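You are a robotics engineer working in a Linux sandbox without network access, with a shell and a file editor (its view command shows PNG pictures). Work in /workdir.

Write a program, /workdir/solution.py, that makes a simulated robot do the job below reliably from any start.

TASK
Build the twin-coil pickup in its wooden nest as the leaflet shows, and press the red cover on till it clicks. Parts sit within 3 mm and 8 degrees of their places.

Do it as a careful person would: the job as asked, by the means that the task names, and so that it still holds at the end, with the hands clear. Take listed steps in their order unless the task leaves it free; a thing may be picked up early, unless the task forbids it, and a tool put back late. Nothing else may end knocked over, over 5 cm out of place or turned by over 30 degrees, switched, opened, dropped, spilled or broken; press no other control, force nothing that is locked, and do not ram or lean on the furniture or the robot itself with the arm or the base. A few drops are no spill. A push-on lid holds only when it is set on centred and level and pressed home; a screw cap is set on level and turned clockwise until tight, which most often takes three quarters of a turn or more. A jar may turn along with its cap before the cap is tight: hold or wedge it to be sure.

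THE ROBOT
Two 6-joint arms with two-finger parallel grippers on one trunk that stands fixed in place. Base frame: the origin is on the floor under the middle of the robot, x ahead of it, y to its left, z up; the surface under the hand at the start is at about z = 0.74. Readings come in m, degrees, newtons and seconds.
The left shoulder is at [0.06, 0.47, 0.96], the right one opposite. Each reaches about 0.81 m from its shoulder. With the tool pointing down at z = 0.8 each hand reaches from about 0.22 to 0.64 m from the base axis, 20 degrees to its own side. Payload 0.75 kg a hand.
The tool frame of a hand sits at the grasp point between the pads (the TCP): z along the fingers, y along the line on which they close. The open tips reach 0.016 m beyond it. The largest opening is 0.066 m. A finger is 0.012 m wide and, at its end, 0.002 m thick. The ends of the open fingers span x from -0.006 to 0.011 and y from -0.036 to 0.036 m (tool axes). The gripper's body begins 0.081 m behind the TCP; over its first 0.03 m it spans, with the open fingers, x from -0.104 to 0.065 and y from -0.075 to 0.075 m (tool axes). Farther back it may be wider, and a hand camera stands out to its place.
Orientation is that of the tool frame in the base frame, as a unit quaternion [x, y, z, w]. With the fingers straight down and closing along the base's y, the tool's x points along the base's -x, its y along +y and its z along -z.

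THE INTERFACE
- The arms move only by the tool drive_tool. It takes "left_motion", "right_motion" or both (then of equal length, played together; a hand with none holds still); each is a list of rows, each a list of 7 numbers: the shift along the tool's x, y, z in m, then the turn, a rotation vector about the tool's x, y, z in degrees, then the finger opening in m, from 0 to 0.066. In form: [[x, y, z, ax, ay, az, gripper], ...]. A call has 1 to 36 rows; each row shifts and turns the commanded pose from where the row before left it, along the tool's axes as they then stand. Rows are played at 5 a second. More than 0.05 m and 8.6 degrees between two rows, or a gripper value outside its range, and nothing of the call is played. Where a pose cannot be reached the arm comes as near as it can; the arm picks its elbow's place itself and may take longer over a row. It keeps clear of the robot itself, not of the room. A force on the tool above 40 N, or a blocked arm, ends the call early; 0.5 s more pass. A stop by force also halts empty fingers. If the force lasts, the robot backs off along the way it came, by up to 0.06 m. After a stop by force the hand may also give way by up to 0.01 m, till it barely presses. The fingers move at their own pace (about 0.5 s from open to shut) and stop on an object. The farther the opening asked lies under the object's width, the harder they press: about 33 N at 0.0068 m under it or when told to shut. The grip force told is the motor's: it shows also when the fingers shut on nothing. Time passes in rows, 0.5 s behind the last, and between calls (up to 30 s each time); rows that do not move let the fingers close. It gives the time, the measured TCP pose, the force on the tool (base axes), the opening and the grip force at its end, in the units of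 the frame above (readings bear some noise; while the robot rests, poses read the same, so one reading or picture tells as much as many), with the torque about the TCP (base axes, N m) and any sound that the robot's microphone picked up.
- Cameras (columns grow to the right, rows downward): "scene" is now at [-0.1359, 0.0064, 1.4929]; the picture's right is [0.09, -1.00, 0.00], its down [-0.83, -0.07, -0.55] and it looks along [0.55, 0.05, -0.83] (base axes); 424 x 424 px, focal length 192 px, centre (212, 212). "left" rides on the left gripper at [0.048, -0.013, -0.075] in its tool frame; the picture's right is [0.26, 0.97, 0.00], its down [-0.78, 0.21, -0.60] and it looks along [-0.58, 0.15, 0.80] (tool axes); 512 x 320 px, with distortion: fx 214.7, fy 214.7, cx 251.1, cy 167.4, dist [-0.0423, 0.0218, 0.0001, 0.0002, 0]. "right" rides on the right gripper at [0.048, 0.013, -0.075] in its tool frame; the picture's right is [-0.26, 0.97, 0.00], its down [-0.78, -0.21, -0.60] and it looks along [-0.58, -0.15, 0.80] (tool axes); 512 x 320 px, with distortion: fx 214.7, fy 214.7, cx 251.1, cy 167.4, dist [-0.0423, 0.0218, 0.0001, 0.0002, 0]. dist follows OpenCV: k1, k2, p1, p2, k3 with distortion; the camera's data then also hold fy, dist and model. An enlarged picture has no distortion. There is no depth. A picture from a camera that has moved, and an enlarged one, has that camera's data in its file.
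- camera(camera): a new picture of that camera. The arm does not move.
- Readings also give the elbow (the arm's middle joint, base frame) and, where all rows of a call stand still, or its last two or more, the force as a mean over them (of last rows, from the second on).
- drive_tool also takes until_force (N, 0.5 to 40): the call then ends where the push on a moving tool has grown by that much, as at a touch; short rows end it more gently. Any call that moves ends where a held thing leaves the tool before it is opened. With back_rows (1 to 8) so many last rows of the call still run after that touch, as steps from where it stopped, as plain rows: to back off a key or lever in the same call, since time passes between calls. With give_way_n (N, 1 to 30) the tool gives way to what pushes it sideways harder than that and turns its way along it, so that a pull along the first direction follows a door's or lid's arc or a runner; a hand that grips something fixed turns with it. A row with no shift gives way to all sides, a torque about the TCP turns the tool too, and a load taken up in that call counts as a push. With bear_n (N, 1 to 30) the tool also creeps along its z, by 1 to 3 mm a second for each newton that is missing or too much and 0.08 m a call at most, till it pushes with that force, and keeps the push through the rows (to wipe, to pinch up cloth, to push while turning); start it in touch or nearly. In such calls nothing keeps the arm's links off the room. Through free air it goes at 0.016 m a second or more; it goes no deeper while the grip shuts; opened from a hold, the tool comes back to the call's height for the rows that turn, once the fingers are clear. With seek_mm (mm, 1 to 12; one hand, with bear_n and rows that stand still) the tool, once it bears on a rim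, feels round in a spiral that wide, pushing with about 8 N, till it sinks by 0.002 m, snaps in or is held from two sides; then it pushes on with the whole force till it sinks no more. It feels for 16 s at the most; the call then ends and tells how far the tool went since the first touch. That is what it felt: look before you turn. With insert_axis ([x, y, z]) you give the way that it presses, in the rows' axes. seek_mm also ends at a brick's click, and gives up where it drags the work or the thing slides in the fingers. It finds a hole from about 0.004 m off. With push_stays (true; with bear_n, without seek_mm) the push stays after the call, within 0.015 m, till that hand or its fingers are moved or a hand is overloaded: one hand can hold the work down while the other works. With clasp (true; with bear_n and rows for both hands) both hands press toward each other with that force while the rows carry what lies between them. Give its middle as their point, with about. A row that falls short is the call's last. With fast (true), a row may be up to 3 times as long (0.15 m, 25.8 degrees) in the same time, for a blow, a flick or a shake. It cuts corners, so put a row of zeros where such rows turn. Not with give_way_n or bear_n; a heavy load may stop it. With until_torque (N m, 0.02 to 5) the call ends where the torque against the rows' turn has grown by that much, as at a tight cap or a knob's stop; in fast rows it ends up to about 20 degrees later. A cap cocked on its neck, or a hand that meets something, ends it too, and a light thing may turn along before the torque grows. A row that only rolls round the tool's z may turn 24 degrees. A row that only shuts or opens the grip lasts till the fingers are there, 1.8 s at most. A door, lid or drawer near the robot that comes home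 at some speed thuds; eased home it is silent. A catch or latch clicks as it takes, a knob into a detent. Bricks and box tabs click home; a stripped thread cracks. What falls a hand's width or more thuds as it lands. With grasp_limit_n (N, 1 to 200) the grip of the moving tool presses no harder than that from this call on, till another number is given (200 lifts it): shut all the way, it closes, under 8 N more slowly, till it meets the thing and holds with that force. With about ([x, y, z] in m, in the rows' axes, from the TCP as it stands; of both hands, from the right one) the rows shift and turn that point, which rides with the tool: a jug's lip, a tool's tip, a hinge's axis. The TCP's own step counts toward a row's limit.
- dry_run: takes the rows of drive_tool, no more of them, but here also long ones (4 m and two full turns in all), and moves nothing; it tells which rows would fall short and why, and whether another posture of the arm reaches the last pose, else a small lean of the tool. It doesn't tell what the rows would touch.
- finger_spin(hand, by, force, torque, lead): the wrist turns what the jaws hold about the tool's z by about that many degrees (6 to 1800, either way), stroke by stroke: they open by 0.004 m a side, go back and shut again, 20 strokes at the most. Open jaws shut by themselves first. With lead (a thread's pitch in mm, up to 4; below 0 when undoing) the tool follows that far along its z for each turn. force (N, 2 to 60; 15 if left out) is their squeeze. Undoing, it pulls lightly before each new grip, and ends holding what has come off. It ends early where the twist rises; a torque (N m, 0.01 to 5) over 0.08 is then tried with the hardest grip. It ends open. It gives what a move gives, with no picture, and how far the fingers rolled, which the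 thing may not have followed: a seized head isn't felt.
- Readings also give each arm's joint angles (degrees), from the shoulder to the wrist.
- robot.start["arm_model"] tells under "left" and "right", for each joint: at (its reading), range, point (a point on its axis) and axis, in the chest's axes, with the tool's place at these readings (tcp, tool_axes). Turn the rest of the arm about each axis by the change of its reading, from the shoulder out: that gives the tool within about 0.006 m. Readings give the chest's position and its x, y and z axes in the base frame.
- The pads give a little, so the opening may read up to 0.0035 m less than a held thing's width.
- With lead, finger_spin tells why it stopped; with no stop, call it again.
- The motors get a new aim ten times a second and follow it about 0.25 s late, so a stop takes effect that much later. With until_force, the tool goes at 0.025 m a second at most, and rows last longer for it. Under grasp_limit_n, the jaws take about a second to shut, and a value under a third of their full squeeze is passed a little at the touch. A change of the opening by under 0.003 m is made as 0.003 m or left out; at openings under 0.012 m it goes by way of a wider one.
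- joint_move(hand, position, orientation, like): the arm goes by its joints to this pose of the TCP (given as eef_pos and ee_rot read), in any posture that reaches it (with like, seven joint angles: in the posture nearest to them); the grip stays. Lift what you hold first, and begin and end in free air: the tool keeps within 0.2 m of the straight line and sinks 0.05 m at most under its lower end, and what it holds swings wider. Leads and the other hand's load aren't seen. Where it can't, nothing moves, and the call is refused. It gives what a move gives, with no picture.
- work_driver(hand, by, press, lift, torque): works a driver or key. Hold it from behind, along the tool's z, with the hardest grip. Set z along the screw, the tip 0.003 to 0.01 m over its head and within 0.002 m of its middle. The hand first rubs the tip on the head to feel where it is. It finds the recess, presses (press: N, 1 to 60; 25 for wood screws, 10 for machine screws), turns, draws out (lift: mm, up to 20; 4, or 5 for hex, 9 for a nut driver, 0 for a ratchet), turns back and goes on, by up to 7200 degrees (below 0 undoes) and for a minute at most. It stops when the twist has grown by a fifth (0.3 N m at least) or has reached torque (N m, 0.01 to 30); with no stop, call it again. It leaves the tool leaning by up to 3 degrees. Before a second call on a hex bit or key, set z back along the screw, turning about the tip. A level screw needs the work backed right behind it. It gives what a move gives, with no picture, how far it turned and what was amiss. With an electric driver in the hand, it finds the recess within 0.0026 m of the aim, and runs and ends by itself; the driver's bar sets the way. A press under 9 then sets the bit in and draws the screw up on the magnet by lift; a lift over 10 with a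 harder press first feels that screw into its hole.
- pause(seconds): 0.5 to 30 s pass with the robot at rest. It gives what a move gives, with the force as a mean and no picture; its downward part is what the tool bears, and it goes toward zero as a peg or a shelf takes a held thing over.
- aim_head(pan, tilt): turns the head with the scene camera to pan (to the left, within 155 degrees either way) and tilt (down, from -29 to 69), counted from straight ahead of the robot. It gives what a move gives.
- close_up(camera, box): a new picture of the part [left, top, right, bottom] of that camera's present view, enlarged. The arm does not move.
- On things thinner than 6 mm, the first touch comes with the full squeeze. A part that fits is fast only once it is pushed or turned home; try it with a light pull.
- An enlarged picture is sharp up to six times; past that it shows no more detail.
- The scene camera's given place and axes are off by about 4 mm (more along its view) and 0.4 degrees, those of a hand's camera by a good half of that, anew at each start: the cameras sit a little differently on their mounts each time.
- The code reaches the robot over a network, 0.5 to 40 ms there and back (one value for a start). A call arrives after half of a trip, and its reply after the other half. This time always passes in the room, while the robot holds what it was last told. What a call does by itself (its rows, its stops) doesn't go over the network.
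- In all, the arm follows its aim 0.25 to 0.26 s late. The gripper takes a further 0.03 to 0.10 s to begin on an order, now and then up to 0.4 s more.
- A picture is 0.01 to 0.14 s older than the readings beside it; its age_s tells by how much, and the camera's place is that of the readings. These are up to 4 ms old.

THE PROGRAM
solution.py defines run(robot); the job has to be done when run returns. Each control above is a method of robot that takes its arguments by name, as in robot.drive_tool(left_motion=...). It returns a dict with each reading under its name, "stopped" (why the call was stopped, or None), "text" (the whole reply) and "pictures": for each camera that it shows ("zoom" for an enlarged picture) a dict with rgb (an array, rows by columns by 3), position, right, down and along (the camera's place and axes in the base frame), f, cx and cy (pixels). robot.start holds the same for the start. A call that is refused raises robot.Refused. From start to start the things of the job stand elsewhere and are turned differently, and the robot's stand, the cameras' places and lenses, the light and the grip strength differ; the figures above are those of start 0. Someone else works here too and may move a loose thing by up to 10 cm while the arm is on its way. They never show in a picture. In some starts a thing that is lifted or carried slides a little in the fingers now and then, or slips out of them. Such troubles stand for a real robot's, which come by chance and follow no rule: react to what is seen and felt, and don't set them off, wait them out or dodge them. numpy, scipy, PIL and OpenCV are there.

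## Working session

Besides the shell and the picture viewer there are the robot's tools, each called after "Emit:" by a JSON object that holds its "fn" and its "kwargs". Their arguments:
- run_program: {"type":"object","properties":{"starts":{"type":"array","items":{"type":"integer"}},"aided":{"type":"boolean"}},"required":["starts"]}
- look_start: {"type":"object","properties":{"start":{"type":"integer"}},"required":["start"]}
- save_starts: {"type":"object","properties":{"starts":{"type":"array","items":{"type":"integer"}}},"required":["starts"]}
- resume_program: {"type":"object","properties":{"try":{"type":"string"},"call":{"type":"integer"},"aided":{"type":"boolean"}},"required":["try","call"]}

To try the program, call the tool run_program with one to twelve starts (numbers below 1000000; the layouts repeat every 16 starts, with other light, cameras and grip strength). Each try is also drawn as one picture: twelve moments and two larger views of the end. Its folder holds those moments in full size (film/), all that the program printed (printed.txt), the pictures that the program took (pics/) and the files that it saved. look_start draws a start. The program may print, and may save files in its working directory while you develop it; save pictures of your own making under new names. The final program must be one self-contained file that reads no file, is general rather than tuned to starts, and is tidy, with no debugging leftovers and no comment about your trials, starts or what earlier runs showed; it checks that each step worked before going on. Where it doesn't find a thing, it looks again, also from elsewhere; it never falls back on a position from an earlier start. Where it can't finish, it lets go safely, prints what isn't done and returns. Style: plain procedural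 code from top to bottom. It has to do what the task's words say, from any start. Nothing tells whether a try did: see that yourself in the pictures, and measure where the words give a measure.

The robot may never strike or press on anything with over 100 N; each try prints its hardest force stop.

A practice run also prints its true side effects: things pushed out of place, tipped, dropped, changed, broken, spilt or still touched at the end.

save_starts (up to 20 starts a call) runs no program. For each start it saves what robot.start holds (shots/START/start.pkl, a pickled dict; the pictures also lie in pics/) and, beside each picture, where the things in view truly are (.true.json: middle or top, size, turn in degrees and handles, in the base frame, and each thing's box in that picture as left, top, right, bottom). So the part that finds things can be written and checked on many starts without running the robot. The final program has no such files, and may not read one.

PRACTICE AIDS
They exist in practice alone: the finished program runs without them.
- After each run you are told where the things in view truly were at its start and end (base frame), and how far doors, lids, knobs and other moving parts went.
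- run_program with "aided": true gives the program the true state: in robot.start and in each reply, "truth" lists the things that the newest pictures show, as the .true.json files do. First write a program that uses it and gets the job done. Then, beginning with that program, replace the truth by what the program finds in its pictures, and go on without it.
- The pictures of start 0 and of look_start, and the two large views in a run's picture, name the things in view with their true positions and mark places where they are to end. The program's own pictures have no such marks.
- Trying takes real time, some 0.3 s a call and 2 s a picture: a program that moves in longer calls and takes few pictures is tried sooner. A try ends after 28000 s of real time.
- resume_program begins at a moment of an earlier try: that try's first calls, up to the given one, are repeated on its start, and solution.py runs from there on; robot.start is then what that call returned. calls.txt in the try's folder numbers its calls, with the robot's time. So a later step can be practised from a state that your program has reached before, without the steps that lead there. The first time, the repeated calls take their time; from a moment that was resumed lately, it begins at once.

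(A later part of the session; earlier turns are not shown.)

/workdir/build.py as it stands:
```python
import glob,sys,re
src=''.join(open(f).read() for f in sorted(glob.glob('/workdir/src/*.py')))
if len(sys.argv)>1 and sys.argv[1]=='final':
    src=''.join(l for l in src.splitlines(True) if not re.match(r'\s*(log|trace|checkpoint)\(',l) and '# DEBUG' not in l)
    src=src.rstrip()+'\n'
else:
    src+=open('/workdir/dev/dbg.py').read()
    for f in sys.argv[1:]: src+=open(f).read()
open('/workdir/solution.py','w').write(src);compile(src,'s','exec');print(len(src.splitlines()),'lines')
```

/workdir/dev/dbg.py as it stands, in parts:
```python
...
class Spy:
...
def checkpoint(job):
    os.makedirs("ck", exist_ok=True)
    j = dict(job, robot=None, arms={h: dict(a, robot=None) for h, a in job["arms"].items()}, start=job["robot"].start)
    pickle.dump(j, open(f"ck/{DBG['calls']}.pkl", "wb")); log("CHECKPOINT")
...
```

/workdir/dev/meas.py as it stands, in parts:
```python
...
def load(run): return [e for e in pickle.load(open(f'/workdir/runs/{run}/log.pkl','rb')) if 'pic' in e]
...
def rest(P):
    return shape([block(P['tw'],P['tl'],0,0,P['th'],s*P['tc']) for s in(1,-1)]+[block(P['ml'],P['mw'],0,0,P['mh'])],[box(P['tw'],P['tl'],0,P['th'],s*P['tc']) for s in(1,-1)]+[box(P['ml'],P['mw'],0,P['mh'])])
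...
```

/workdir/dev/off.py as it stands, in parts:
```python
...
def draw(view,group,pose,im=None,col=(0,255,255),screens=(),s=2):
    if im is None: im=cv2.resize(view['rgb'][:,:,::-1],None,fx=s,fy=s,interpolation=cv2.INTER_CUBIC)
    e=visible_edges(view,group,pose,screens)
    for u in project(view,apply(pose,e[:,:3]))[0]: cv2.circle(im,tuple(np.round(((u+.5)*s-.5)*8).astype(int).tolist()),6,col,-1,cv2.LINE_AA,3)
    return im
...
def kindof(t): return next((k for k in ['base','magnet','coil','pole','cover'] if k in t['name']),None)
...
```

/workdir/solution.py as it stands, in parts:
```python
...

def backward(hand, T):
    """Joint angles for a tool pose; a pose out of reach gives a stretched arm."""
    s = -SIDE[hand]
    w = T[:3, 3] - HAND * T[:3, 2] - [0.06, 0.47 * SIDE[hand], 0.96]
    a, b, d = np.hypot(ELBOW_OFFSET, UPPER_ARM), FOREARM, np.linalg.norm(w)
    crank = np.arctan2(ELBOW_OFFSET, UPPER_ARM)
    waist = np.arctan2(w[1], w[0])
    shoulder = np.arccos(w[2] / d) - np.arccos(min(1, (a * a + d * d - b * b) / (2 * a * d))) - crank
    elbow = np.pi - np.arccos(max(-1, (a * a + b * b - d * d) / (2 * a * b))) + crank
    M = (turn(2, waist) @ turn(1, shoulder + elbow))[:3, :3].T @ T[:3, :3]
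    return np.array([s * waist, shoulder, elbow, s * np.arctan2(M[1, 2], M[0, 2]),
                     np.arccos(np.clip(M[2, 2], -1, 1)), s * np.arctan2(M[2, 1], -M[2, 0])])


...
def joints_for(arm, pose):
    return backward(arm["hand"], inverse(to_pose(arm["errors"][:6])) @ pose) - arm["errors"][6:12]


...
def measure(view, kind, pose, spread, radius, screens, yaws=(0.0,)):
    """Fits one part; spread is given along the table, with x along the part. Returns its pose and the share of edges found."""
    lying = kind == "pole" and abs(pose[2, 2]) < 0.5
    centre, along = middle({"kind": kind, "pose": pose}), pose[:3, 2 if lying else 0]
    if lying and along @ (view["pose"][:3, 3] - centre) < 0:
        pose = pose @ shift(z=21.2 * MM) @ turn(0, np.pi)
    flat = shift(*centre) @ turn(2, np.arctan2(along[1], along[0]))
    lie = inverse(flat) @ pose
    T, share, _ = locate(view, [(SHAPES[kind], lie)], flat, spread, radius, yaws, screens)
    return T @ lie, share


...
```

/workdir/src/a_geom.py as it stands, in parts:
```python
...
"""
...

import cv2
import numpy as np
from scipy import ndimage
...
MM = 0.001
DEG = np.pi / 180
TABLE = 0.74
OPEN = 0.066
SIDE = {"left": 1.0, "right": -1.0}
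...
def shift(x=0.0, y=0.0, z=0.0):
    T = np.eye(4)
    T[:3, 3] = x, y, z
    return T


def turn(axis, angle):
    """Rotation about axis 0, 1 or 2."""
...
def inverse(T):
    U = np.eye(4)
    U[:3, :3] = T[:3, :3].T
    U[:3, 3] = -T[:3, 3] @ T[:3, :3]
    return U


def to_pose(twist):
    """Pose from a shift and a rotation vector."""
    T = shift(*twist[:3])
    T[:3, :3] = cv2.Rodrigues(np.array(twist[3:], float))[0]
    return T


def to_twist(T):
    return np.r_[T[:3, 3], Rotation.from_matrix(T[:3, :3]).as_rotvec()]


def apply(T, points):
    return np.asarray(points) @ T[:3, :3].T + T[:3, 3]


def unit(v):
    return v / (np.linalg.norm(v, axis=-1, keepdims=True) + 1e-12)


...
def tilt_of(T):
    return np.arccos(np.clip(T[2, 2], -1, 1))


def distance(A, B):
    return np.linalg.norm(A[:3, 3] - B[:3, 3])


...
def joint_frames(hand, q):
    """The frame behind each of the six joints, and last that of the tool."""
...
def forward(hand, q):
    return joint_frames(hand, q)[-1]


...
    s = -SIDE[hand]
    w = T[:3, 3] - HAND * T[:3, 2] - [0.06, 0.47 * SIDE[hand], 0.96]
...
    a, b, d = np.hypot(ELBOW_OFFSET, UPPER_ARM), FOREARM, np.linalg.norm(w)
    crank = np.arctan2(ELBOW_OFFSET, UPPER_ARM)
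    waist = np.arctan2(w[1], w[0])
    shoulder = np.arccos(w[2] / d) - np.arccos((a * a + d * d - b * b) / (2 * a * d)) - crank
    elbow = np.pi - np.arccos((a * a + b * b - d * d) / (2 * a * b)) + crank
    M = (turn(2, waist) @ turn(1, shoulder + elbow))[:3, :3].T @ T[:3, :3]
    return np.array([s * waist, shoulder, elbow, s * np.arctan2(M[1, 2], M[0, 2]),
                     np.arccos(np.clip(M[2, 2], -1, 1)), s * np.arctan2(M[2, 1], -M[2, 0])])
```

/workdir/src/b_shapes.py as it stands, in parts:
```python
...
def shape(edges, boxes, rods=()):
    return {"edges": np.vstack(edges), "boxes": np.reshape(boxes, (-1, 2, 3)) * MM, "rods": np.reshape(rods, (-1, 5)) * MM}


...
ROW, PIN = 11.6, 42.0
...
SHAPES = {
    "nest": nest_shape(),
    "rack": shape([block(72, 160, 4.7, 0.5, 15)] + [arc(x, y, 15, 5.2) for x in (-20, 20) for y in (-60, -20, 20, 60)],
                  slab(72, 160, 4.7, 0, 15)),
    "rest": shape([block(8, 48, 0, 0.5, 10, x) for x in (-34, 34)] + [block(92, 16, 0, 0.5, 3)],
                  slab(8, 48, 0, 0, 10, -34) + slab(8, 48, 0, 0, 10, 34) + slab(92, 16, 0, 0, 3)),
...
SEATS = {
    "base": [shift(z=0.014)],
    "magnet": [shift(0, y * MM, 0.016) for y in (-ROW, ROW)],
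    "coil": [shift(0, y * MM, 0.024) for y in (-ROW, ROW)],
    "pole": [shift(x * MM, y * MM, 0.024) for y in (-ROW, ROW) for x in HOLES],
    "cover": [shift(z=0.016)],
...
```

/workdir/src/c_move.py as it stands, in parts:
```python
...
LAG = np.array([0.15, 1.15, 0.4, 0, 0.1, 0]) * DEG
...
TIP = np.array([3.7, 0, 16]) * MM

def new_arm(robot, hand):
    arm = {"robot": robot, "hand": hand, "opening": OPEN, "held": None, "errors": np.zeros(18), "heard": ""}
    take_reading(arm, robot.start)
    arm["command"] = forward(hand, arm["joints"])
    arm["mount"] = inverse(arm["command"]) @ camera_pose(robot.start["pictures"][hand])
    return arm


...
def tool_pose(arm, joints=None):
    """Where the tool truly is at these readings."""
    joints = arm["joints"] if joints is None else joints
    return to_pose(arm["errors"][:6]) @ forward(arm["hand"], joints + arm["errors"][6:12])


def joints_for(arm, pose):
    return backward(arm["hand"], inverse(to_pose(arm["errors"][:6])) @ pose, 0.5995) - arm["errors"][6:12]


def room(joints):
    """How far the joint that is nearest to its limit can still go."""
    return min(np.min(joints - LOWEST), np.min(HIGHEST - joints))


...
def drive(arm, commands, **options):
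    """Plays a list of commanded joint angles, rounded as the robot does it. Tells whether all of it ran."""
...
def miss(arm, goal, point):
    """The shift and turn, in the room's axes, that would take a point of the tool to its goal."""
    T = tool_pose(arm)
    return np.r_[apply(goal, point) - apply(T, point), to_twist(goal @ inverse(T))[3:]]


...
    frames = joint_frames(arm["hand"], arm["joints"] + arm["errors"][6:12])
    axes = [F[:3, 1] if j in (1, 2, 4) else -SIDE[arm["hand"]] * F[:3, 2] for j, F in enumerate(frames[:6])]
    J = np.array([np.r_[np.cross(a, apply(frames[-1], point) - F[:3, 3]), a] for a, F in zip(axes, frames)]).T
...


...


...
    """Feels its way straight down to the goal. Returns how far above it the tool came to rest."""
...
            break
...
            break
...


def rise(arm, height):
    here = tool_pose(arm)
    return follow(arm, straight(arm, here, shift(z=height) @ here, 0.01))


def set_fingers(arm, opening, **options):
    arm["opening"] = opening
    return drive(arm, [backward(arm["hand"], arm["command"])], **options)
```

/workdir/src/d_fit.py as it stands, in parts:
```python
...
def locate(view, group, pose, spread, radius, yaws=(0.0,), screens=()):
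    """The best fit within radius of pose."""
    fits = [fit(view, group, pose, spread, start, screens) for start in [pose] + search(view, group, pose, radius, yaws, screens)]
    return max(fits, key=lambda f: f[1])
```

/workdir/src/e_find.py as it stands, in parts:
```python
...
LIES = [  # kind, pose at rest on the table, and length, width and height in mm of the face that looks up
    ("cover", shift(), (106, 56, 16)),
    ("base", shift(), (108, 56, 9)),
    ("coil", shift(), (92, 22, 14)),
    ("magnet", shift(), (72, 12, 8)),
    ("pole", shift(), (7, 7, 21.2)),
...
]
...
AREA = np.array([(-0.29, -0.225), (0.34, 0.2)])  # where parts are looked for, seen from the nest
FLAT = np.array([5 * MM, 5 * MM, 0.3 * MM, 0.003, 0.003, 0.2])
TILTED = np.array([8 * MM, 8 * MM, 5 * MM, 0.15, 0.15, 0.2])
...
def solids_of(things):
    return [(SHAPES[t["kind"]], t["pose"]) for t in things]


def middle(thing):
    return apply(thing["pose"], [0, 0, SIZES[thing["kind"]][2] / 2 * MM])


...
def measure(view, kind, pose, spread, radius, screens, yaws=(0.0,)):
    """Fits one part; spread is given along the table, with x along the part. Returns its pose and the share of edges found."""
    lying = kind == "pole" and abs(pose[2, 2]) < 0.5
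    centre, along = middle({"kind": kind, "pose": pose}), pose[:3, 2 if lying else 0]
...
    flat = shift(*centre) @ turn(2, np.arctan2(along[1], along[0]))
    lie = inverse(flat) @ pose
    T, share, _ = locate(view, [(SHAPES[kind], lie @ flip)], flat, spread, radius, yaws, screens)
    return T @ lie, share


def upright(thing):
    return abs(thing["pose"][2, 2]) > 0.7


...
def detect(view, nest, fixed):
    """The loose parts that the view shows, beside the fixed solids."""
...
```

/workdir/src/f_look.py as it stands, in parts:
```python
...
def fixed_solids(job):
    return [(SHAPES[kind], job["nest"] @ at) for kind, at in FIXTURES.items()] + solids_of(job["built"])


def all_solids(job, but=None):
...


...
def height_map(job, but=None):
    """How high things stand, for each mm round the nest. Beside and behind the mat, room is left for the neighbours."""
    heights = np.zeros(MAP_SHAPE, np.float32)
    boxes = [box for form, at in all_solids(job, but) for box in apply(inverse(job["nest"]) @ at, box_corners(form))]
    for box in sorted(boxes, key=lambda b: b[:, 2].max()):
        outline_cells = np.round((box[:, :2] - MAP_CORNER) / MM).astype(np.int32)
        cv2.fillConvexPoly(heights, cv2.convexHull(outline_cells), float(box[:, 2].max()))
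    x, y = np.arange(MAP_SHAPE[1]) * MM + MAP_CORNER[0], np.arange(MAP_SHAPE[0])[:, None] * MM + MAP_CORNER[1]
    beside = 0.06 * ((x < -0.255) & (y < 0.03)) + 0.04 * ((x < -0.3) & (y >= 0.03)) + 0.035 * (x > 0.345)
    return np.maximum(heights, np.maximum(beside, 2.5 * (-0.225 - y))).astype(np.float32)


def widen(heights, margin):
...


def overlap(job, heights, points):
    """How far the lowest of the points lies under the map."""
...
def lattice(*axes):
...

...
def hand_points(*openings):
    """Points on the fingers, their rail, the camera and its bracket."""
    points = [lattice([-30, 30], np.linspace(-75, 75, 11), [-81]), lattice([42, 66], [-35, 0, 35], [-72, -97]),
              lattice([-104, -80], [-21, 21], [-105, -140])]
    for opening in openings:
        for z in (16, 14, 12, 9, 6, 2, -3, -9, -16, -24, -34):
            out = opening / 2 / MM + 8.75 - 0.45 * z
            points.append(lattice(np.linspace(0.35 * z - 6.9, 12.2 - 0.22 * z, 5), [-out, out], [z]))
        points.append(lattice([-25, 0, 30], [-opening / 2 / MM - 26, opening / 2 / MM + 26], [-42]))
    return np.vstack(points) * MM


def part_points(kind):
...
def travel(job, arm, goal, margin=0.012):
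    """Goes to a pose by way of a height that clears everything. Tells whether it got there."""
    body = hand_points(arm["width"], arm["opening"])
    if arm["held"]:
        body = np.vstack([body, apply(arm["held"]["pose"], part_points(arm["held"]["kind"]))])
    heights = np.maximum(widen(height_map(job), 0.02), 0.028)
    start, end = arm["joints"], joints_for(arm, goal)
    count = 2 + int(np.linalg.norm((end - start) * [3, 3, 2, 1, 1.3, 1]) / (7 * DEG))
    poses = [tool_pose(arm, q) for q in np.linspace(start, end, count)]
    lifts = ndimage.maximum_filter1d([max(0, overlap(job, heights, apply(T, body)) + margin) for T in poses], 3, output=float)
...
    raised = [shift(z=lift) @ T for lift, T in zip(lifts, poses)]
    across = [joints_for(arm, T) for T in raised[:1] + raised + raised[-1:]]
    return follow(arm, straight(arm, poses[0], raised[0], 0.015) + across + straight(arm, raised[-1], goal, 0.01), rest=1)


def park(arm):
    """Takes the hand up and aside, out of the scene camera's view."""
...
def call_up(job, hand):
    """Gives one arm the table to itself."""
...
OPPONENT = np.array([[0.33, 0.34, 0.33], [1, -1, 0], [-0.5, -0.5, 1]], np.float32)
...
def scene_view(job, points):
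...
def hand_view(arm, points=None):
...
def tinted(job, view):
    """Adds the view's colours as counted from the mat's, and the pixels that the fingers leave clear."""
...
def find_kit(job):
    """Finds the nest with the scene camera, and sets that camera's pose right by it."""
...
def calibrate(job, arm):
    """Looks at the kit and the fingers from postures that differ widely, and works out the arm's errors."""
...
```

```bash
cd /workdir && python3 - <<'EOF'
s=open('src/a_geom.py').read()
s=s.replace('''def backward(hand, T):
    """Joint angles for a tool pose; a pose out of reach gives a stretched arm."""''','''def backward(hand, T, reach=0.605):
    """Joint angles for a tool pose. If that is out of reach, the wrist keeps its height and stays short of it."""''')
s=s.replace('''    a, b, d = np.hypot(ELBOW''','''    w[:2] *= min(1, np.sqrt(reach ** 2 - w[2] ** 2) / np.linalg.norm(w[:2]))
    a, b, d = np.hypot(ELBOW''')
s=s.replace("np.arccos(min(1, (a * a + d * d - b * b) / (2 * a * d)))","np.arccos((a * a + d * d - b * b) / (2 * a * d))").replace("np.arccos(max(-1, (a * a + b * b - d * d) / (2 * a * b)))","np.arccos((a * a + b * b - d * d) / (2 * a * b))")
open('src/a_geom.py','w').write(s)
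s=open('src/c_move.py').read()
s=s.replace('''@ pose) - arm["errors"][6:12]''','''@ pose, 0.5995) - arm["errors"][6:12]''')
a=s.index('def nudge(');b=s.index('def rise(')
s=s[:a]+'''def nudge(arm, wanted, point):
    """A small shift and turn of a point of the tool. Waist and elbow stick, so shoulder and wrist make it."""
    frames = joint_frames(arm["hand"], arm["joints"] + arm["errors"][6:12])
    axes = [F[:3, 1] if j in (1, 2, 4) else -SIDE[arm["hand"]] * F[:3, 2] for j, F in enumerate(frames[:6])]
    J = np.array([np.r_[np.cross(a, apply(frames[-1], point) - F[:3, 3]), a] for a, F in zip(axes, frames)]).T
    weight = 1 / np.array([0.1 * MM, 0.1 * MM, 0.1 * MM, DEG, DEG, 0.2 * DEG])
    step = np.linalg.lstsq(weight[:, None] * J * [0, 1, 0, 1, 1, 1], weight * wanted, rcond=None)[0]
    command = backward(arm["hand"], arm["command"])
    command[1] = max(command[1], arm["joints"][1] - 0.4 * DEG)
    return drive(arm, [command + step] * 2)


def lead(arm):
    """How far the command lies under the tool; it grows when the tool bears on something."""
    return forward(arm["hand"], arm["joints"])[2, 3] - arm["command"][2, 3]


def lower(arm, goal, point, firmness=11 * MM):
    """Feels its way straight down to the goal. Returns how far above it the tool came to rest."""
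    heights, drops = [-miss(arm, goal, point)[2]], []
    while heights[-1] > 0.8 * MM and len(drops) < 30:
        if len(drops) > 1 and heights[-3] - heights[-1] < 0.25 * sum(drops[-2:]) and lead(arm) > firmness:
            break
        drops.append(min(np.clip(0.4 * heights[-1], 2.5 * MM, 4 * MM), max(0.9 * heights[-1], 1.5 * MM)))
        gain = 0.8 if len(drops) == 1 else 0.5
        wanted = gain * np.clip(miss(arm, goal, point), -3 * SMALL, 3 * SMALL) * [1, 1, 0, 0, 0, 1] - [0, 0, drops[-1], 0, 0, 0]
        moved = nudge(arm, wanted, point)
        heights.append(-miss(arm, goal, point)[2])
        log("   step", np.round(miss(arm, goal, point) / SMALL, 1), "lead", lead(arm) / MM)
        if not moved:
            break
    return heights[-1]


'''+s[b:]
s=s.replace("TIP = ","SMALL = np.repeat([MM, DEG], 3)\nTIP = ")
open('src/c_move.py','w').write(s)
s=open('src/f_look.py').read()
s=s.replace('''    raised = [shift''','''    lifts[-1] = max(lifts[-1], 0.012)
    raised = [shift''')
open('src/f_look.py','w').write(s)
s=open('src/e_find.py').read()
s=s.replace('''    if lying and along @ (view["pose"][:3, 3] - centre) < 0:
        pose = pose @ shift(z=21.2 * MM) @ turn(0, np.pi)
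''','''    flip = END_OVER if lying and along @ (view["pose"][:3, 3] - centre) < 0 else np.eye(4)
''').replace("lie = inverse(flat) @ pose\n","lie = inverse(flat) @ pose\n").replace("[(SHAPES[kind], lie)], flat","[(SHAPES[kind], lie @ flip)], flat")
s=s.replace("AREA = ","END_OVER = shift(z=21.2 * MM) @ turn(1, np.pi)\nAREA = ")
open('src/e_find.py','w').write(s)
EOF
cat > src/g_plan.py <<'EOF'

# ---------------------------------------------------------------- choosing a grasp
# A grasp gives the tool's pose in the part's frame; the fingers close along the part's y. At a positive
# lean the camera is above the fingers. A rough grasp only serves to put a part somewhere handier.

def grasp(width, x, z, lean, cost=0.0, y=0.0, yaw=0.0, roll=0.0, rough=False):
    """The fingers' lowest corner lies z mm above the part's underside."""
    lean, yaw, roll = lean * DEG, yaw * DEG, roll * DEG
    z += 5 * abs(np.sin(lean)) * (abs(lean) < 1.1) + width / 2 * abs(np.tan(roll))
    tool = shift(x * MM, y * MM, z * MM) @ turn(2, yaw) @ turn(0, roll) @ turn(1, np.pi + lean) @ shift(*-TIP)
    return {"tool": tool, "width": width * MM / np.cos(roll), "cost": cost, "rough": rough}


LEANS = range(-35, 45, 5)
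GRASPS = {
    "base": [grasp(27, x, 9, lean) for x in (-PIN, PIN) for lean in LEANS]
    + [grasp(3.8, PIN, 9, lean, 2, y, yaw, rough=True) for y in (-ROW, ROW) for yaw in range(0, 360, 15) for lean in (0, 15, 30)],
    "magnet": [grasp(12, x, 2.8, lean, abs(x) / 8) for x in (0, -8, 8, -16, 16) for lean in LEANS],
    "coil": [grasp(21.9, x, 8.5, lean, abs(x) / 7) for x in (0, -8, 8, -16, 16) for lean in LEANS],
    "pole": [grasp(9.4, 0, 9.5, lean) for lean in range(-55, 60, 5)]
    + [grasp(9.4, 0, 10.6, lean, rough=True) for lean in (65, 75, 90, 105, 115)],
    "cover": [grasp(51.9, x, 9, lean, abs(x) / 15) for x in (0, -12, 12, -24, 24) for lean in LEANS]
    + [grasp(51.9, x, 4, lean, abs(x) / 30 + (roll / 10) ** 2 + (yaw / 10) ** 2, 0, yaw, roll, True)
       for x, lean, yaw, roll in lattice([-25, 0, 25], [-30, 20, 35], [-12, 0, 12], [-18, -12, -6, 0, 6, 12, 18])],
}
ASPECTS = {kind: [turn(2, 0), turn(2, np.pi)] for kind in SEATS}
ASPECTS["pole"] = [end @ turn(2, a * DEG) for end in (np.eye(4), END_OVER) for a in range(0, 360, 15)]
DEPTHS = {"base": 4.7 * MM, "magnet": 4 * MM, "coil": 13.7 * MM, "pole": 14 * MM, "cover": 22 * MM}  # how far each goes in
GAPS = [(14 * MM, 0.0), (9 * MM, 0.5), (5.5 * MM, 2.0)]  # how much wider than the part the fingers open, and the cost
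RELEASE = 3.5 * MM


def height_maps(job, but=None):
    heights = height_map(job, but)
    return [widen(heights, margin * MM) for margin in (0, 1, 2, 4)]


def posture_cost(arm, tool):
    """How badly a pose suits the arm and its camera."""
    if tool[2, 2] > -0.5 or abs(tool[2, 1]) > 0.33:
        return np.inf
    joints = joints_for(arm, tool)
    if room(joints) < 1.5 * DEG:
        return np.inf
    sight = np.arccos(unit(tool[:3, :3] @ (arm["mount"][:3, 3] - TIP))[2])
    return (max(0, 60 - joints[2] / DEG) / 12) ** 2 + (max(0, 30 - joints[4] / DEG) / 10) ** 2 + (sight / 0.6) ** 2 + 8 * tool[2, 1] ** 2


def squeeze_cost(job, maps, points):
    """How close the points come to other things."""
    for heights, cost in zip(maps[::-1], (0, 1, 3, 8)):
        if overlap(job, heights, points) <= 0:
            return cost
    return np.inf


def best_pick(job, arm, thing, hold, maps):
    """The cheapest way to take a thing with this grasp: cost, aspect and opening."""
    best = (np.inf, None, None)
    for aspect in ASPECTS[thing["kind"]]:
        tool = thing["pose"] @ aspect @ hold["tool"]
        posture = posture_cost(arm, tool) + hold["cost"]
        for gap, cost in GAPS:
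            if posture + cost < best[0]:
                opening = min(OPEN, hold["width"] + gap)
                cost += posture + squeeze_cost(job, maps, apply(tool, hand_points(hold["width"], opening)))
                best = min(best, (cost, aspect, opening), key=lambda b: b[0])
    return best


def hand_stop(job, maps, tool, width):
    """How far above this pose the hand has to stay."""
    return max(0, overlap(job, maps[1], apply(tool, hand_points(width, width + RELEASE))))


def best_place(job, arm, kind, target, hold, maps, depth):
    """The cheapest way to put a part down with this grasp: cost and aspect."""
    costs = [posture_cost(arm, target @ aspect @ hold["tool"]) for aspect in ASPECTS[kind]]
    for k in np.argsort(costs):
        tool = target @ ASPECTS[kind][k] @ hold["tool"]
        if np.isfinite(costs[k]) and hand_stop(job, maps, tool, hold["width"]) <= 0.45 * depth:
            return 1.5 * costs[k], ASPECTS[kind][k]
    return np.inf, None


def endings(job, kind, seats, maps):
    """Every arm and grasp that can bring this kind of part to one of the seats."""
    plans = []
    for hand, arm in job["arms"].items():
        seat = max(seats, key=lambda s: s[1, 3] + SIDE[hand] * s[0, 3])
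        for hold in GRASPS[kind]:
            cost, aspect = (np.inf, None) if hold["rough"] else best_place(job, arm, kind, job["nest"] @ seat, hold, maps, DEPTHS[kind])
            if aspect is not None:
                plans.append({"hand": hand, "hold": hold, "cost": cost, "seat": seat, "target": job["nest"] @ seat @ aspect})
    return sorted(plans, key=lambda p: p["cost"] + p["hold"]["cost"])


def plan_direct(job, thing, plans, maps, limit=np.inf):
    """The cheapest of the plans with a pick put before it, or None."""
    best = None
    for plan in plans:
        if plan["cost"] + plan["hold"]["cost"] < limit:
            cost, aspect, opening = best_pick(job, job["arms"][plan["hand"]], thing, plan["hold"], maps)
            if cost + plan["cost"] < limit:
                limit = cost + plan["cost"]
                best = dict(plan, cost=limit, thing=thing, aspect=aspect, opening=opening)
    return best


def free_spots(job, thing, maps, lies):
    """Poses on the bare mat with room round them, the nearest first."""
    heights, points = widen(maps[0], 0.016), part_points(thing["kind"])
    spots = [job["nest"] @ shift(x, y) for x, y in lattice(np.arange(-0.19, 0.2, 0.02), np.arange(-0.13, 0.14, 0.02))]
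    for spot in sorted(spots, key=lambda s: distance(s, thing["pose"])):
        for lie in lies:
            if distance(spot, thing["pose"]) > 0.02 and overlap(job, heights, apply(spot @ lie, points)) < MM:
                yield spot @ lie


def plan_aside(job, thing, plans, maps):
    """A plan that puts the thing on the mat where it is easy to take again, or None."""
    kind = thing["kind"]
    picks = [(*best_pick(job, arm, thing, hold, maps), arm, hold) for arm in job["arms"].values() for hold in GRASPS[kind]]
    picks = sorted([p for p in picks if np.isfinite(p[0])], key=lambda p: p[0])[:6]
    turned = [turn(2, a * DEG) for a in (0, 30, 150, 60, 120, 90)]
    for lies in [[shift()], [T @ LIES[-1][1] for T in turned]] if kind == "pole" else [turned]:
        for target in free_spots(job, thing, maps, lies) if picks else []:
            for cost, aspect, opening, arm, hold in picks:
                more, end = best_place(job, arm, kind, target, hold, maps, 0)
                if more < cost + 4:
                    onward = plan_direct(job, dict(thing, pose=target), plans, maps, plans[0]["cost"] + (3 if target[2, 2] > 0.5 else 7))
                    if onward:
                        return {"hand": arm["hand"], "hold": hold, "cost": cost + onward["cost"] + 5, "seat": None,
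                                "target": target @ end, "thing": thing, "aspect": aspect, "opening": opening}
                    break
    return None


def in_the_way(job, thing, margin):
    """The other loose things that stand on this one or within a margin of it."""
    own = widen(height_map(dict(job, things=[thing])) - height_map(dict(job, things=[])), margin)
    near = [t for t in job["things"] if t is not thing and overlap(job, own, apply(t["pose"], part_points(t["kind"]))) > -2 * MM * (t["pose"][2, 3] > TABLE + 6 * MM) + MM]
    return sorted(near, key=lambda t: -middle(t)[2])


def make_plan(job, kind, seats):
    """What to move next so as to fill one of the seats, or None."""
    options = []
    for thing in sorted([t for t in job["things"] if t["kind"] == kind], key=lambda t: t.get("failures", 0) - upright(t) - t["worth"]):
        maps = height_maps(job, thing)
        riders = [t for t in in_the_way(job, thing, MM) if middle(t)[2] > middle(thing)[2] + 5 * MM and t["kind"] == "pole"]
        plans = endings(job, kind, seats, maps)
        plan = None if riders else plan_direct(job, thing, plans, maps)
        if plan and plan["cost"] < plans[0]["cost"] + 7:
            return plan
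        options.append((thing, maps, plans, plan, riders))
    for thing, maps, plans, plan, riders in options:
        found = [p for p in (plan, None if riders else plan_aside(job, thing, plans, maps)) if p]
        if found:
            return min(found, key=lambda p: p["cost"])
        for other in riders or in_the_way(job, thing, 0.02):
            maps = height_maps(job, other)
            plan = plan_aside(job, other, endings(job, other["kind"], SEATS[other["kind"]], maps), maps)
            if plan:
                return plan
    return None

EOF
python3 - <<'EOF'
s=open('/workdir/src/f_look.py').read()
s=s.replace("def hand_points(","@lru_cache(maxsize=64)\ndef hand_points(")
open('/workdir/src/f_look.py','w').write(s)
s=open('/workdir/src/a_geom.py').read()
s=s.replace("import cv2\n","from functools import lru_cache\n\nimport cv2\n")
open('/workdir/src/a_geom.py','w').write(s)
EOF
cat >> dev/off.py <<'EOF'
def log(*a): print(*[round(float(x),2) if isinstance(x,(float,np.floating)) else x for x in a])
def trace(*a,**k): pass
def tw(T): return to_twist(T)/SMALL
class FakeRobot: start=pickle.load(open('/workdir/shots/3/start.pkl','rb'))
def fakejob(N): return {"robot":FakeRobot,"arms":{h:new_arm(FakeRobot,h) for h in SIDE},"things":[],"built":[],"nest":N}
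EOF
cat > /tmp/p0.py <<'EOF'
exec(open('/workdir/dev/off.py').read())
L=pickle.load(open('/workdir/dev/lay.pkl','rb'));out={}
for s,(N,V,tr) in L.items():
    job=fakejob(N);th=[]
    for v in V:
        v['rgb']=v['rgb'].astype(np.float32);v['maps']={}
        for t in detect(tinted(job,v),N,fixed_solids(job)):
            if not any(o['kind']==t['kind'] and np.linalg.norm(middle(o)-middle(t))<.015 for o in th) and t['worth']>.55: th.append(t)
    for t in tr:
        if not any(o['kind']==kindof(t) and np.linalg.norm(middle(o)-t['centre'])<.02 for o in th):
            print(s,'added',t)
            P=shift(*t['centre'][:2],t['foot_top_z'][0])@turn(2,t['yaw']*DEG)
            th.append(dict(kind=kindof(t),pose=P@(LIES[-1][1] if t['tilt']>45 else np.eye(4)),worth=.6))
    out[s]=(N,th);print(s,len(th))
pickle.dump(out,open('/workdir/dev/things.pkl','wb'))
EOF
python3 /tmp/p0.py | cut -c1-200
```

```text
0 14
1 14
2 14
3 14
4 14
5 14
6 added {'name': 'red pickup cover', 'centre': [0.675, -0.099, 0.754], 'size': [0.104, 0.052, 0.028], 'yaw': -88.0, 'tilt': 0, 'foot_top_z': [0.74, 0.768]}
6 14
7 14
8 14
9 14
10 14
11 14
12 14
13 14
14 added {'name': 'steel pole piece', 'centre': [0.581, 0.177, 0.75], 'size': [0.01, 0.01, 0.021], 'yaw': -17.0, 'tilt': 0, 'foot_top_z': [0.74, 0.761]}
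14 14
15 14
```

```bash
cd /workdir && python3 - <<'EOF'
s=open('src/g_plan.py').read()
a=s.index('def in_the_way');b=s.index('def make_plan')
s=s[:a]+'''def neighbours(job, thing, margin):
    """The other loose things that lie over this one or within a margin of it, the highest first."""
    own = widen(height_map(dict(job, things=[thing])) - height_map(dict(job, things=[])), margin)
    shadows = [apply(t["pose"], part_points(t["kind"])) * [1, 1, 0] + [0, 0, TABLE] for t in job["things"]]
    near = [t for t, shadow in zip(job["things"], shadows) if t is not thing and overlap(job, own, shadow) > MM]
    return sorted(near, key=lambda t: -middle(t)[2])


'''+s[b:].replace('in_the_way','neighbours')
s=s.replace('''return {"tool": tool, "width"''','''tag = np.round([width, x, y, lean / DEG, yaw / DEG, roll / DEG])  # DEBUG
    return {"tag": tag, "tool": tool, "width": width * MM / np.cos(roll), "cost": cost, "rough": rough}  # DEBUG
    return {"tool": tool, "width"''')
open('src/g_plan.py','w').write(s)
EOF
cat > dev/plansim.py <<'EOF'
exec(open('/workdir/dev/off.py').read())
L=pickle.load(open('/workdir/dev/things.pkl','rb'))
for s in map(int,sys.argv[1:]):
    N,th=L[s];job=fakejob(N);job['things']=th;t0=time.time();o=[]
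    for kind in SEATS:
        seats=list(SEATS[kind])
        for _ in range(len(seats)+5):
            if not seats: break
            p=make_plan(job,kind,seats)
            if not p: o.append(kind.upper()+' NONE');job['built']+=[dict(kind=kind,pose=N@x) for x in seats];break
            g=p['hold']['tag']
            o.append(f"{p['thing']['kind'][:3]}{'' if p['seat'] is not None else '-ASIDE'+str(g[[0,4,5]])}:{p['hand'][0]}{g[3]:.0f}/{p['cost']:.0f}")
            if p['seat'] is None: p['thing']['pose']=p['target']
            else:
                seats=[x for x in seats if x is not p['seat']];job['things']=[t for t in job['things'] if t is not p['thing']];job['built'].append(dict(kind=kind,pose=N@p['seat']))
    print(s,f'{time.time()-t0:.0f}s',' '.join(o),flush=True)
EOF
export OMP_NUM_THREADS=1; python3 dev/plansim.py 0 1 2 3 4 5 6 7 > /tmp/o1 2>&1 & python3 dev/plansim.py 8 9 10 11 12 13 14 15 >/tmp/o2 2>&1; wait; cat /tmp/o1 /tmp/o2
```

```text
0 2s bas:r25/0 mag:r20/0 mag:r25/0 coi:r25/0 coi:r25/0 pol:l25/0 pol:l30/0 pol:r25/0 pol:l30/0 pol:r25/0 pol:l35/0 pol:r30/0 pol:r35/4 cov-ASIDE[ 52. -12.  18.]:r35/13 cov:r35/0
1 2s bas:l25/0 mag:r25/1 mag:r25/1 coi:r25/0 coi:r25/0 pol:r25/0 pol:l25/0 pol:l35/1 pol:l25/0 pol:l25/0 pol:l35/1 pol:r55/4 pol-ASIDE[9. 0. 0.]:r75/12 pol:l55/4 cov:r35/1
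2 1s bas:r30/0 mag:r25/1 mag:r40/1 coi:r25/0 coi:r25/0 pol:l25/0 pol:l30/0 pol:l30/0 pol:r45/2 pol:r25/0 pol:r25/0 pol:l35/0 pol:r30/0 cov:l40/2
3 2s bas:l25/0 mag:l25/0 mag:r40/2 coi:r40/3 coi:r30/5 pol:l25/0 pol:l25/0 pol:l25/0 pol:r25/0 pol:l25/0 pol:l25/0 pol:l25/0 pol:l25/0 cov:l40/1
4 2s bas:r30/0 mag:r25/0 mag:r25/0 coi:r25/0 coi:r25/0 pol:l35/0 pol:l25/0 pol:r25/0 pol:r25/0 pol:r25/0 pol:l35/0 pol:l30/0 pol:r25/0 cov:r40/1
5 2s bas:r25/0 mag:r25/0 mag:l25/0 coi:r15/1 COIL NONE pol:l25/0 pol:l25/0 pol:l25/0 pol:l25/0 pol:l25/0 pol:l25/0 pol:l40/1 pol:l25/0 cov:r40/3
6 2s bas:r30/0 pol-ASIDE[9. 0. 0.]:r25/5 mag-ASIDE[12.  0.  0.]:r35/17 mag:r20/0 MAGNET NONE coi:r25/1 coi:r25/0 pol:r35/0 pol:r25/0 pol:r25/0 pol:r25/0 pol:r25/0 pol:r25/0 pol:l45/4 pol:r25/0 COVER NONE
7 2s bas:l35/0 mag:r35/4 mag:r25/0 coi:r25/0 coi:r25/0 pol:r25/0 pol:r25/0 pol:l35/0 pol:l35/0 pol:r20/0 pol:r25/0 pol:r25/0 pol:l55/4 cov-ASIDE[52.  0. 18.]:r35/11 cov:r40/1
8 2s bas:l25/0 mag:l25/0 mag:l20/0 coi:r25/0 coi:l40/3 pol:r25/1 pol:l25/0 pol:l25/0 pol:l25/0 pol:l25/0 pol:l25/0 pol:l25/0 pol:l25/0 cov:r40/1
9 2s bas:l25/0 mag:r25/1 mag:l25/2 coi:r25/0 COIL NONE pol:l25/0 pol:l25/0 pol:l25/0 pol:r25/0 pol:l25/0 pol:l25/0 pol:l25/0 pol:l55/4 cov-ASIDE[ 52.   0. -12.]:l20/8 cov:l25/0
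10 1s bas:l25/0 mag:l-5/2 mag:l40/1 coi:r30/2 coi:l30/0 pol:l25/0 pol:r35/1 pol:l25/0 pol:l25/0 pol:l25/0 pol:l25/0 pol:l25/0 pol:l25/0 cov:l25/0
11 2s bas-ASIDE[ 4. 30.  0.]:l30/8 bas:l40/1 mag:r25/0 mag:r25/0 coi:r25/0 coi:r20/0 pol:l25/0 pol:r25/0 pol:r25/0 pol:r25/0 pol:r25/0 pol:r25/0 pol:r25/0 pol:r25/0 cov-ASIDE[52.  0. 12.]:r35/10 cov:r40/2
12 1s bas:l30/0 mag:r25/0 mag:l30/1 coi:r25/0 COIL NONE pol:l25/0 pol:l25/0 pol:l25/0 pol:l25/0 pol:r25/0 pol:r25/0 pol:l25/0 pol:r25/0 cov:r40/2
13 2s bas:r25/0 mag:r25/0 mag:r25/0 coi:r25/0 coi:r25/0 pol:l25/0 pol:l25/0 pol:l25/0 pol:l25/0 pol:l30/0 pol:l25/0 pol:l25/0 pol:r-55/8 cov:l30/0
14 2s bas:r30/0 mag:r25/0 mag:r20/0 coi:r25/0 coi:r25/0 pol:l25/0 pol:r25/0 pol:r25/0 pol:l30/0 pol:l30/0 pol:r25/0 pol:l35/0 pol:l35/1 cov-ASIDE[ 52.  12. -18.]:l35/15 cov:r40/3
15 1s bas:l25/1 mag:r40/1 mag:r40/2 coi:r30/3 coi:l25/0 pol:l25/0 pol:l25/0 pol:l25/0 pol:l25/0 pol:l35/0 pol:l25/0 pol:l25/0 pol:l25/0 cov:l25/0
```

```bash
cd /workdir && cat > src/h_work.py <<'EOF'

# ---------------------------------------------------------------- keeping track of the loose parts

def note_things(job, view):
    """Replaces what is known of the loose parts by what a view shows of them."""
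    found = detect(tinted(job, view), job["nest"], fixed_solids(job))
    trace("survey", view, solids_of(found), np.eye(4))
    for thing in found:
        twins = [t for t in job["things"] if t["kind"] == thing["kind"] and np.linalg.norm(middle(t) - middle(thing)) < 9 * MM]
        if all(t["worth"] < thing["worth"] for t in twins):
            job["things"] = [t for t in job["things"] if not any(t is twin for twin in twins)] + [thing]


def survey(job):
    """Looks over the whole kit with the scene camera."""
    for arm in job["arms"].values():
        park(arm)
    job["things"] = []
    for x, y in lattice([-0.12, 0.17], [-0.08, 0.07]):
        note_things(job, scene_view(job, apply(job["nest"], lattice([x - 0.18, x + 0.18], [y - 0.1, y + 0.1], [0]))))
    log("survey", [(t["kind"], np.round(middle(t) / MM).astype(int).tolist(), round(float(t["worth"]), 2)) for t in job["things"]])


def forget(job, thing):
    job["things"] = [t for t in job["things"] if t is not thing]


def surroundings(kind, pose, margin):
    return (apply(pose, part_points(kind))[:, None] + lattice([-margin, margin], [-margin, margin], [0])).reshape(-1, 3)


# ---------------------------------------------------------------- picking

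def hover_height(job, tool, body):
    """How far above a pose the hand is clear of all that is near, even if it arrives a little off."""
    return max(0, overlap(job, widen(height_map(job), 5 * MM), apply(tool, body))) + 10 * MM


def check_thing(job, arm, thing):
    """Measures a loose part with the hand's camera. Tells whether it is there."""
    kind, screens = thing["kind"], all_solids(job, thing)
    view = hand_view(arm, surroundings(kind, thing["pose"], 0.02))
    flat = kind == "pole" or (tilt_of(thing["pose"]) < DEG and kind != "base")
    spread = FLAT * [1, 1, 1.5, 1, 1, 1] if flat else TILTED
    pose, share = measure(view, kind, thing["pose"], spread, 6 * MM, screens, (-0.06, 0, 0.06))
    trace("check_" + kind, view, [(SHAPES[kind], np.eye(4))], pose, share, screens, prior=thing["pose"])
    log("check", kind, share, tw(inverse(thing["pose"]) @ pose))
    thing["pose"] = pose
    return share > 0.5


def pick(job, arm, plan):
    """Takes the plan's part. Tells whether the hand now holds it."""
    thing, hold = plan["thing"], plan["hold"]
    arm["opening"] = plan["opening"]
    expected = thing["pose"] @ plan["aspect"] @ hold["tool"]
    if not travel(job, arm, shift(z=hover_height(job, expected, hand_points(arm["opening"]))) @ expected):
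        return False
    if not check_thing(job, arm, thing):
        forget(job, thing)
        return False
    goal = thing["pose"] @ plan["aspect"] @ hold["tool"]
    if np.abs(to_twist(inverse(expected) @ goal) / SMALL).max() > 4:
        return False
    short = lower(arm, goal, TIP)
    before = miss(arm, goal, TIP)  # DEBUG
    if short < 2.5 * MM:
        set_fingers(arm, 0)
    log("grip", short / MM, "width", arm["width"] / MM, before / SMALL, miss(arm, goal, TIP) / SMALL)
    if not -4.5 * MM < arm["width"] - hold["width"] < 3 * MM:
        set_fingers(arm, plan["opening"])
        rise(arm, 0.03)
        return False
    off = to_twist(shift(*-TIP) @ inverse(tool_pose(arm)) @ goal @ shift(*TIP)) * [1, 0, 1, 0, 1, 0]
    arm["held"] = {"kind": thing["kind"], "pose": shift(*TIP) @ to_pose(off) @ shift(*-TIP) @ inverse(hold["tool"]), "width": arm["width"]}
    forget(job, thing)
    return True


# ---------------------------------------------------------------- placing

IN_HAND = np.array([2 * MM, 0.5 * MM, 1 * MM, 0.02, 0.06, 0.02])
IN_SEAT = np.array([1 * MM, 1 * MM, 0.4 * MM, 0.003, 0.003, 0.015])


def holds(arm):
    return arm["held"] is not None and arm["width"] > arm["held"]["width"] - 3 * MM


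def check_held(arm, view):
    """Measures how the part sits in the fingers. Returns the share of its edges that were found."""
    held = arm["held"]
    pinch = shift(*apply(inverse(held["pose"]), TIP))
    group = [(SHAPES[held["kind"]], inverse(pinch))]
    pose, share, _ = locate(view, group, view["tool"] @ held["pose"] @ pinch, IN_HAND, 2 * MM)
    trace("held_" + held["kind"], view, group, pose, share, prior=view["tool"] @ held["pose"] @ pinch)
    log("held", share, tw(inverse(view["tool"] @ held["pose"] @ pinch) @ pose))
    if share > 0.4:
        held["pose"] = inverse(view["tool"]) @ pose @ inverse(pinch)
    return share


def seat_shift(job, arm, view, target):
    """How the part that is to take the held one stands, against where it should."""
    kind = {"base": "nest", "pole": "coil"}.get(arm["held"]["kind"], "base")
    stack = [{"kind": "nest", "pose": job["nest"]}] + job["built"]
    taker = min([t for t in stack if t["kind"] == kind], key=lambda t: distance(t["pose"], target))
    screens = solids_of([t for t in stack if t is not taker]) + [(SHAPES[arm["held"]["kind"]], view["tool"] @ arm["held"]["pose"])]
    pose, share, _ = locate(view, [(SHAPES[kind], np.eye(4))], taker["pose"], IN_SEAT, 2 * MM, screens=screens)
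    trace("seat_" + kind, view, [(SHAPES[kind], np.eye(4))], pose, share, screens, prior=taker["pose"])
    log("seat", kind, share, tw(inverse(taker["pose"]) @ pose))
    return pose @ inverse(taker["pose"]) if share > 0.4 else np.eye(4)


def let_go(arm, extra=RELEASE):
    set_fingers(arm, min(OPEN, arm["width"] + extra + 2 * MM))
    arm["held"] = None


def insert(job, arm, plan):
    """Lowers the held part into its seat, lifting it and looking again if it catches. Tells whether it went in."""
    held, kind = arm["held"], arm["held"]["kind"]
    target = plan["target"]
    for attempt in range(6):
        goal = target @ inverse(held["pose"])
        if not travel(job, arm, shift(z=DEPTHS[kind] + (18 if kind == "cover" else 11) * MM) @ goal) or not holds(arm):
            return False
        view = hand_view(arm, np.vstack([surroundings(kind, target, 0.02), apply(tool_pose(arm) @ held["pose"], part_points(kind))]))
        check_held(arm, view)
        target = seat_shift(job, arm, view, target) @ plan["target"]
        goal = target @ inverse(held["pose"])
        stop = hand_stop(job, height_maps(job), goal, arm["width"])
        short = stop + lower(arm, shift(z=stop) @ goal, held["pose"][:3, 3])
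        log("insert", kind, attempt, "short", short / MM, "stop", stop / MM, "width", arm["width"] / MM)
        trace("down_" + kind, hand_view(arm, surroundings(kind, target, 0.02)), [(SHAPES[kind], held["pose"])], tool_pose(arm))
        if short < 0.65 * DEPTHS[kind]:
            return True
    return False


def check_seat(job, arm, kind, seat):
    """Measures a part at its seat. Returns its pose and the share of its edges that were found."""
    view = hand_view(arm, surroundings(kind, seat, 0.015))
    pose, share = measure(view, kind, seat, TILTED * 0.3, 3 * MM, fixed_solids(job))
    trace("after_" + kind, view, [(SHAPES[kind], np.eye(4))], pose, share, fixed_solids(job), prior=seat)
    log("after", kind, share, tw(inverse(seat) @ pose))
    return pose, share


def set_aside(job, arm, plan):
    held = arm["held"]
    goal = plan["target"] @ inverse(held["pose"])
    if travel(job, arm, shift(z=0.012) @ goal):
        lower(arm, shift(z=-MM) @ goal, TIP)
    job["things"].append(dict(plan["thing"], pose=plan["target"]))
    let_go(arm, 0.01)
    rise(arm, 0.03)


def fill_seats(job, kind):
    seats = [s for s in SEATS[kind] if not any(t["kind"] == kind and distance(t["pose"], job["nest"] @ s) < 3 * MM for t in job["built"])]
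    for _ in range(len(seats) + 5):
        if not seats:
            break
        checkpoint(job)
        plan = make_plan(job, kind, seats)
        if not plan:
            survey(job)
            continue
        arm = call_up(job, plan["hand"])
        log("PLAN", plan["thing"]["kind"], middle(plan["thing"]) / MM, plan["hand"], plan["hold"]["tag"], "cost", plan["cost"], "aside" if plan["seat"] is None else plan["seat"][:2, 3] / MM)
        if not pick(job, arm, plan):
            continue
        if plan["seat"] is None:
            set_aside(job, arm, plan)
            continue
        insert(job, arm, plan)
        let_go(arm)
        rise(arm, 0.03)
        check_seat(job, arm, kind, job["nest"] @ plan["seat"])
        job["built"].append({"kind": kind, "pose": job["nest"] @ plan["seat"]})
        seats = [s for s in seats if s is not plan["seat"]]
    return not seats


def run(robot):
    robot = Spy(robot)  # DEBUG
    job = {"robot": robot, "arms": {hand: new_arm(robot, hand) for hand in SIDE}, "things": [], "built": []}
    for arm in job["arms"].values():
        park(arm)
    find_kit(job)
    log("nest", tw(job["nest"]))
    survey(job)
    for hand in SIDE:
        calibrate(job, call_up(job, hand))
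    for kind in SEATS:
        if not fill_seats(job, kind):
            break
    for arm in job["arms"].values():
        park(arm)
EOF
cat > dev/show.py <<'EOF'
exec(open('/workdir/dev/off.py').read())
def loadtrace(f):
    d=pickle.load(open(f,'rb'));v=d['view'];rgb=cv2.imdecode(v['png'],1).astype(np.float32)
    v.update(rgb=rgb,colour=cv2.GaussianBlur(rgb@OPPONENT.T,(0,0),0.6),maps={})
    for k in('group','screens'): d[k]=[(SHAPES[f] if isinstance(f,str) else f,a) for f,a in d[k]]
    return d
def panel(f,s=1,d=None,dots=True):
    d=d or loadtrace(f);v=d['view']
    im=cv2.resize(v['rgb'][:,:,::-1].astype(np.uint8),None,fx=s,fy=s,interpolation=cv2.INTER_AREA if s<1 else cv2.INTER_CUBIC)
    if d['group'] and dots: draw(v,d['group'],d['pose'],im,screens=d['screens'],s=s)
    cv2.putText(im,f.split('/')[-3].split('start')[-1]+':'+f.split('/')[-1][:-4]+f" {d['share']:.2f}",(2,12),0,.45,(255,0,255));return im
def sheet(ims,cols,out='/tmp/m.png'):
    H,W=max(i.shape[0] for i in ims),max(i.shape[1] for i in ims)
    ims=[cv2.copyMakeBorder(i,0,H-i.shape[0],0,W-i.shape[1],0) for i in ims];ims+=[ims[0]*0]*(-len(ims)%cols)
    cv2.imwrite(out,np.vstack([np.hstack(ims[k:k+cols]) for k in range(0,len(ims),cols)]))
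if __name__=='__main__' and sys.argv[0].endswith('show.py'):
    # show.py run scale cols patterns...
    fs=sorted(f for p in sys.argv[4:] for f in glob.glob(f'/workdir/runs/{sys.argv[1]}/dbg/'+(f'{int(p):03d}_*' if p.isdigit() else f'*{p}*')))
    sheet([panel(f,float(sys.argv[2])) for f in fs],int(sys.argv[3]))
EOF
python3 build.py
```

```text
1395 lines
```

Emit:
{"fn": "run_program", "kwargs": {"starts": [4], "aided": true}}

```text
start 4: the program ran to its end; ended at 339 s after 189 calls; force stops 0; side effects: none; picture: runs/019_start4/film.png
truly, at the start (base frame, m): green pickup base middle [0.323, -0.119, 0.759], turned 45.0 degrees; grey bar magnet middle [0.595, -0.233, 0.744], turned 47.0 degrees; wound coil middle [0.37, -0.245, 0.747], turned -5.0 degrees; grey bar magnet middle [0.278, -0.22, 0.744], turned -120.0 degrees; wound coil middle [0.516, -0.22, 0.747], turned -91.0 degrees; steel pole piece middle [0.555, -0.118, 0.75], turned -84.0 degrees; steel pole piece middle [0.6, 0.1, 0.75], turned -149.0 degrees; steel pole piece middle [0.358, 0.144, 0.75], turned -160.0 degrees; steel pole piece middle [0.588, -0.151, 0.75], turned -1.0 degrees; steel pole piece middle [0.343, 0.1, 0.75], turned 112.0 degrees; steel pole piece middle [0.558, 0.159, 0.75], turned 118.0 degrees; steel pole piece middle [0.52, -0.124, 0.75], turned -28.0 degrees; red pickup cover middle [0.574, -0.011, 0.754], turned -112.0 degrees; silver knurled nut middle [0.325, 0.255, 0.744], turned -90.0 degrees; silver knurled nut middle [0.385, 0.255, 0.744], turned -90.0 degrees; silver knurled nut middle [0.445, 0.255, 0.744], turned -90.0 degrees
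truly, at the end (base frame, m): green pickup base middle [0.431, -0.054, 0.766], turned -90.0 degrees; grey bar magnet middle [0.42, -0.054, 0.76], turned 90.0 degrees; wound coil middle [0.443, -0.054, 0.773], turned -90.0 degrees; grey bar magnet middle [0.443, -0.055, 0.762], turned 90.0 degrees; wound coil middle [0.419, -0.054, 0.771], turned -90.0 degrees; steel pole piece middle [0.555, -0.118, 0.75], turned -84.0 degrees; steel pole piece middle [0.6, 0.1, 0.75], turned -149.0 degrees; steel pole piece middle [0.358, 0.144, 0.75], turned -160.0 degrees; steel pole piece middle [0.419, -0.083, 0.774], turned -111.0 degrees; steel pole piece middle [0.343, 0.1, 0.75], turned 112.0 degrees; steel pole piece middle [0.558, 0.159, 0.75], turned 118.0 degrees; steel pole piece middle [0.52, -0.124, 0.75], turned -28.0 degrees; red pickup cover middle [0.574, -0.011, 0.754], turned -112.0 degrees; tapered control panel middle [0.32, 0.4, 0.751], turned -90.0 degrees; brown carton left bottom flap middle [0.328, -0.565, 0.748], turned to 0.0 degrees (shut 90.0, open 0.0); brown carton front bottom flap middle [0.324, -0.595, 0.742], turned to 0.0 degrees (shut 90.0, open 0.0)
truly, parts that move: brown carton left bottom flap turns from 90 (shut) to 0 (open) degrees: 0 at the start, 0 to 0 on the way, 0 at the end; brown carton front bottom flap turns from 90 (shut) to 0 (open) degrees: 0 at the start, 0 to 0 on the way, 0 at the end; brown carton left wall turns from 90 (shut) to 0 (open) degrees: 2 at the start, 2 to 2 on the way, 2 at the end
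```

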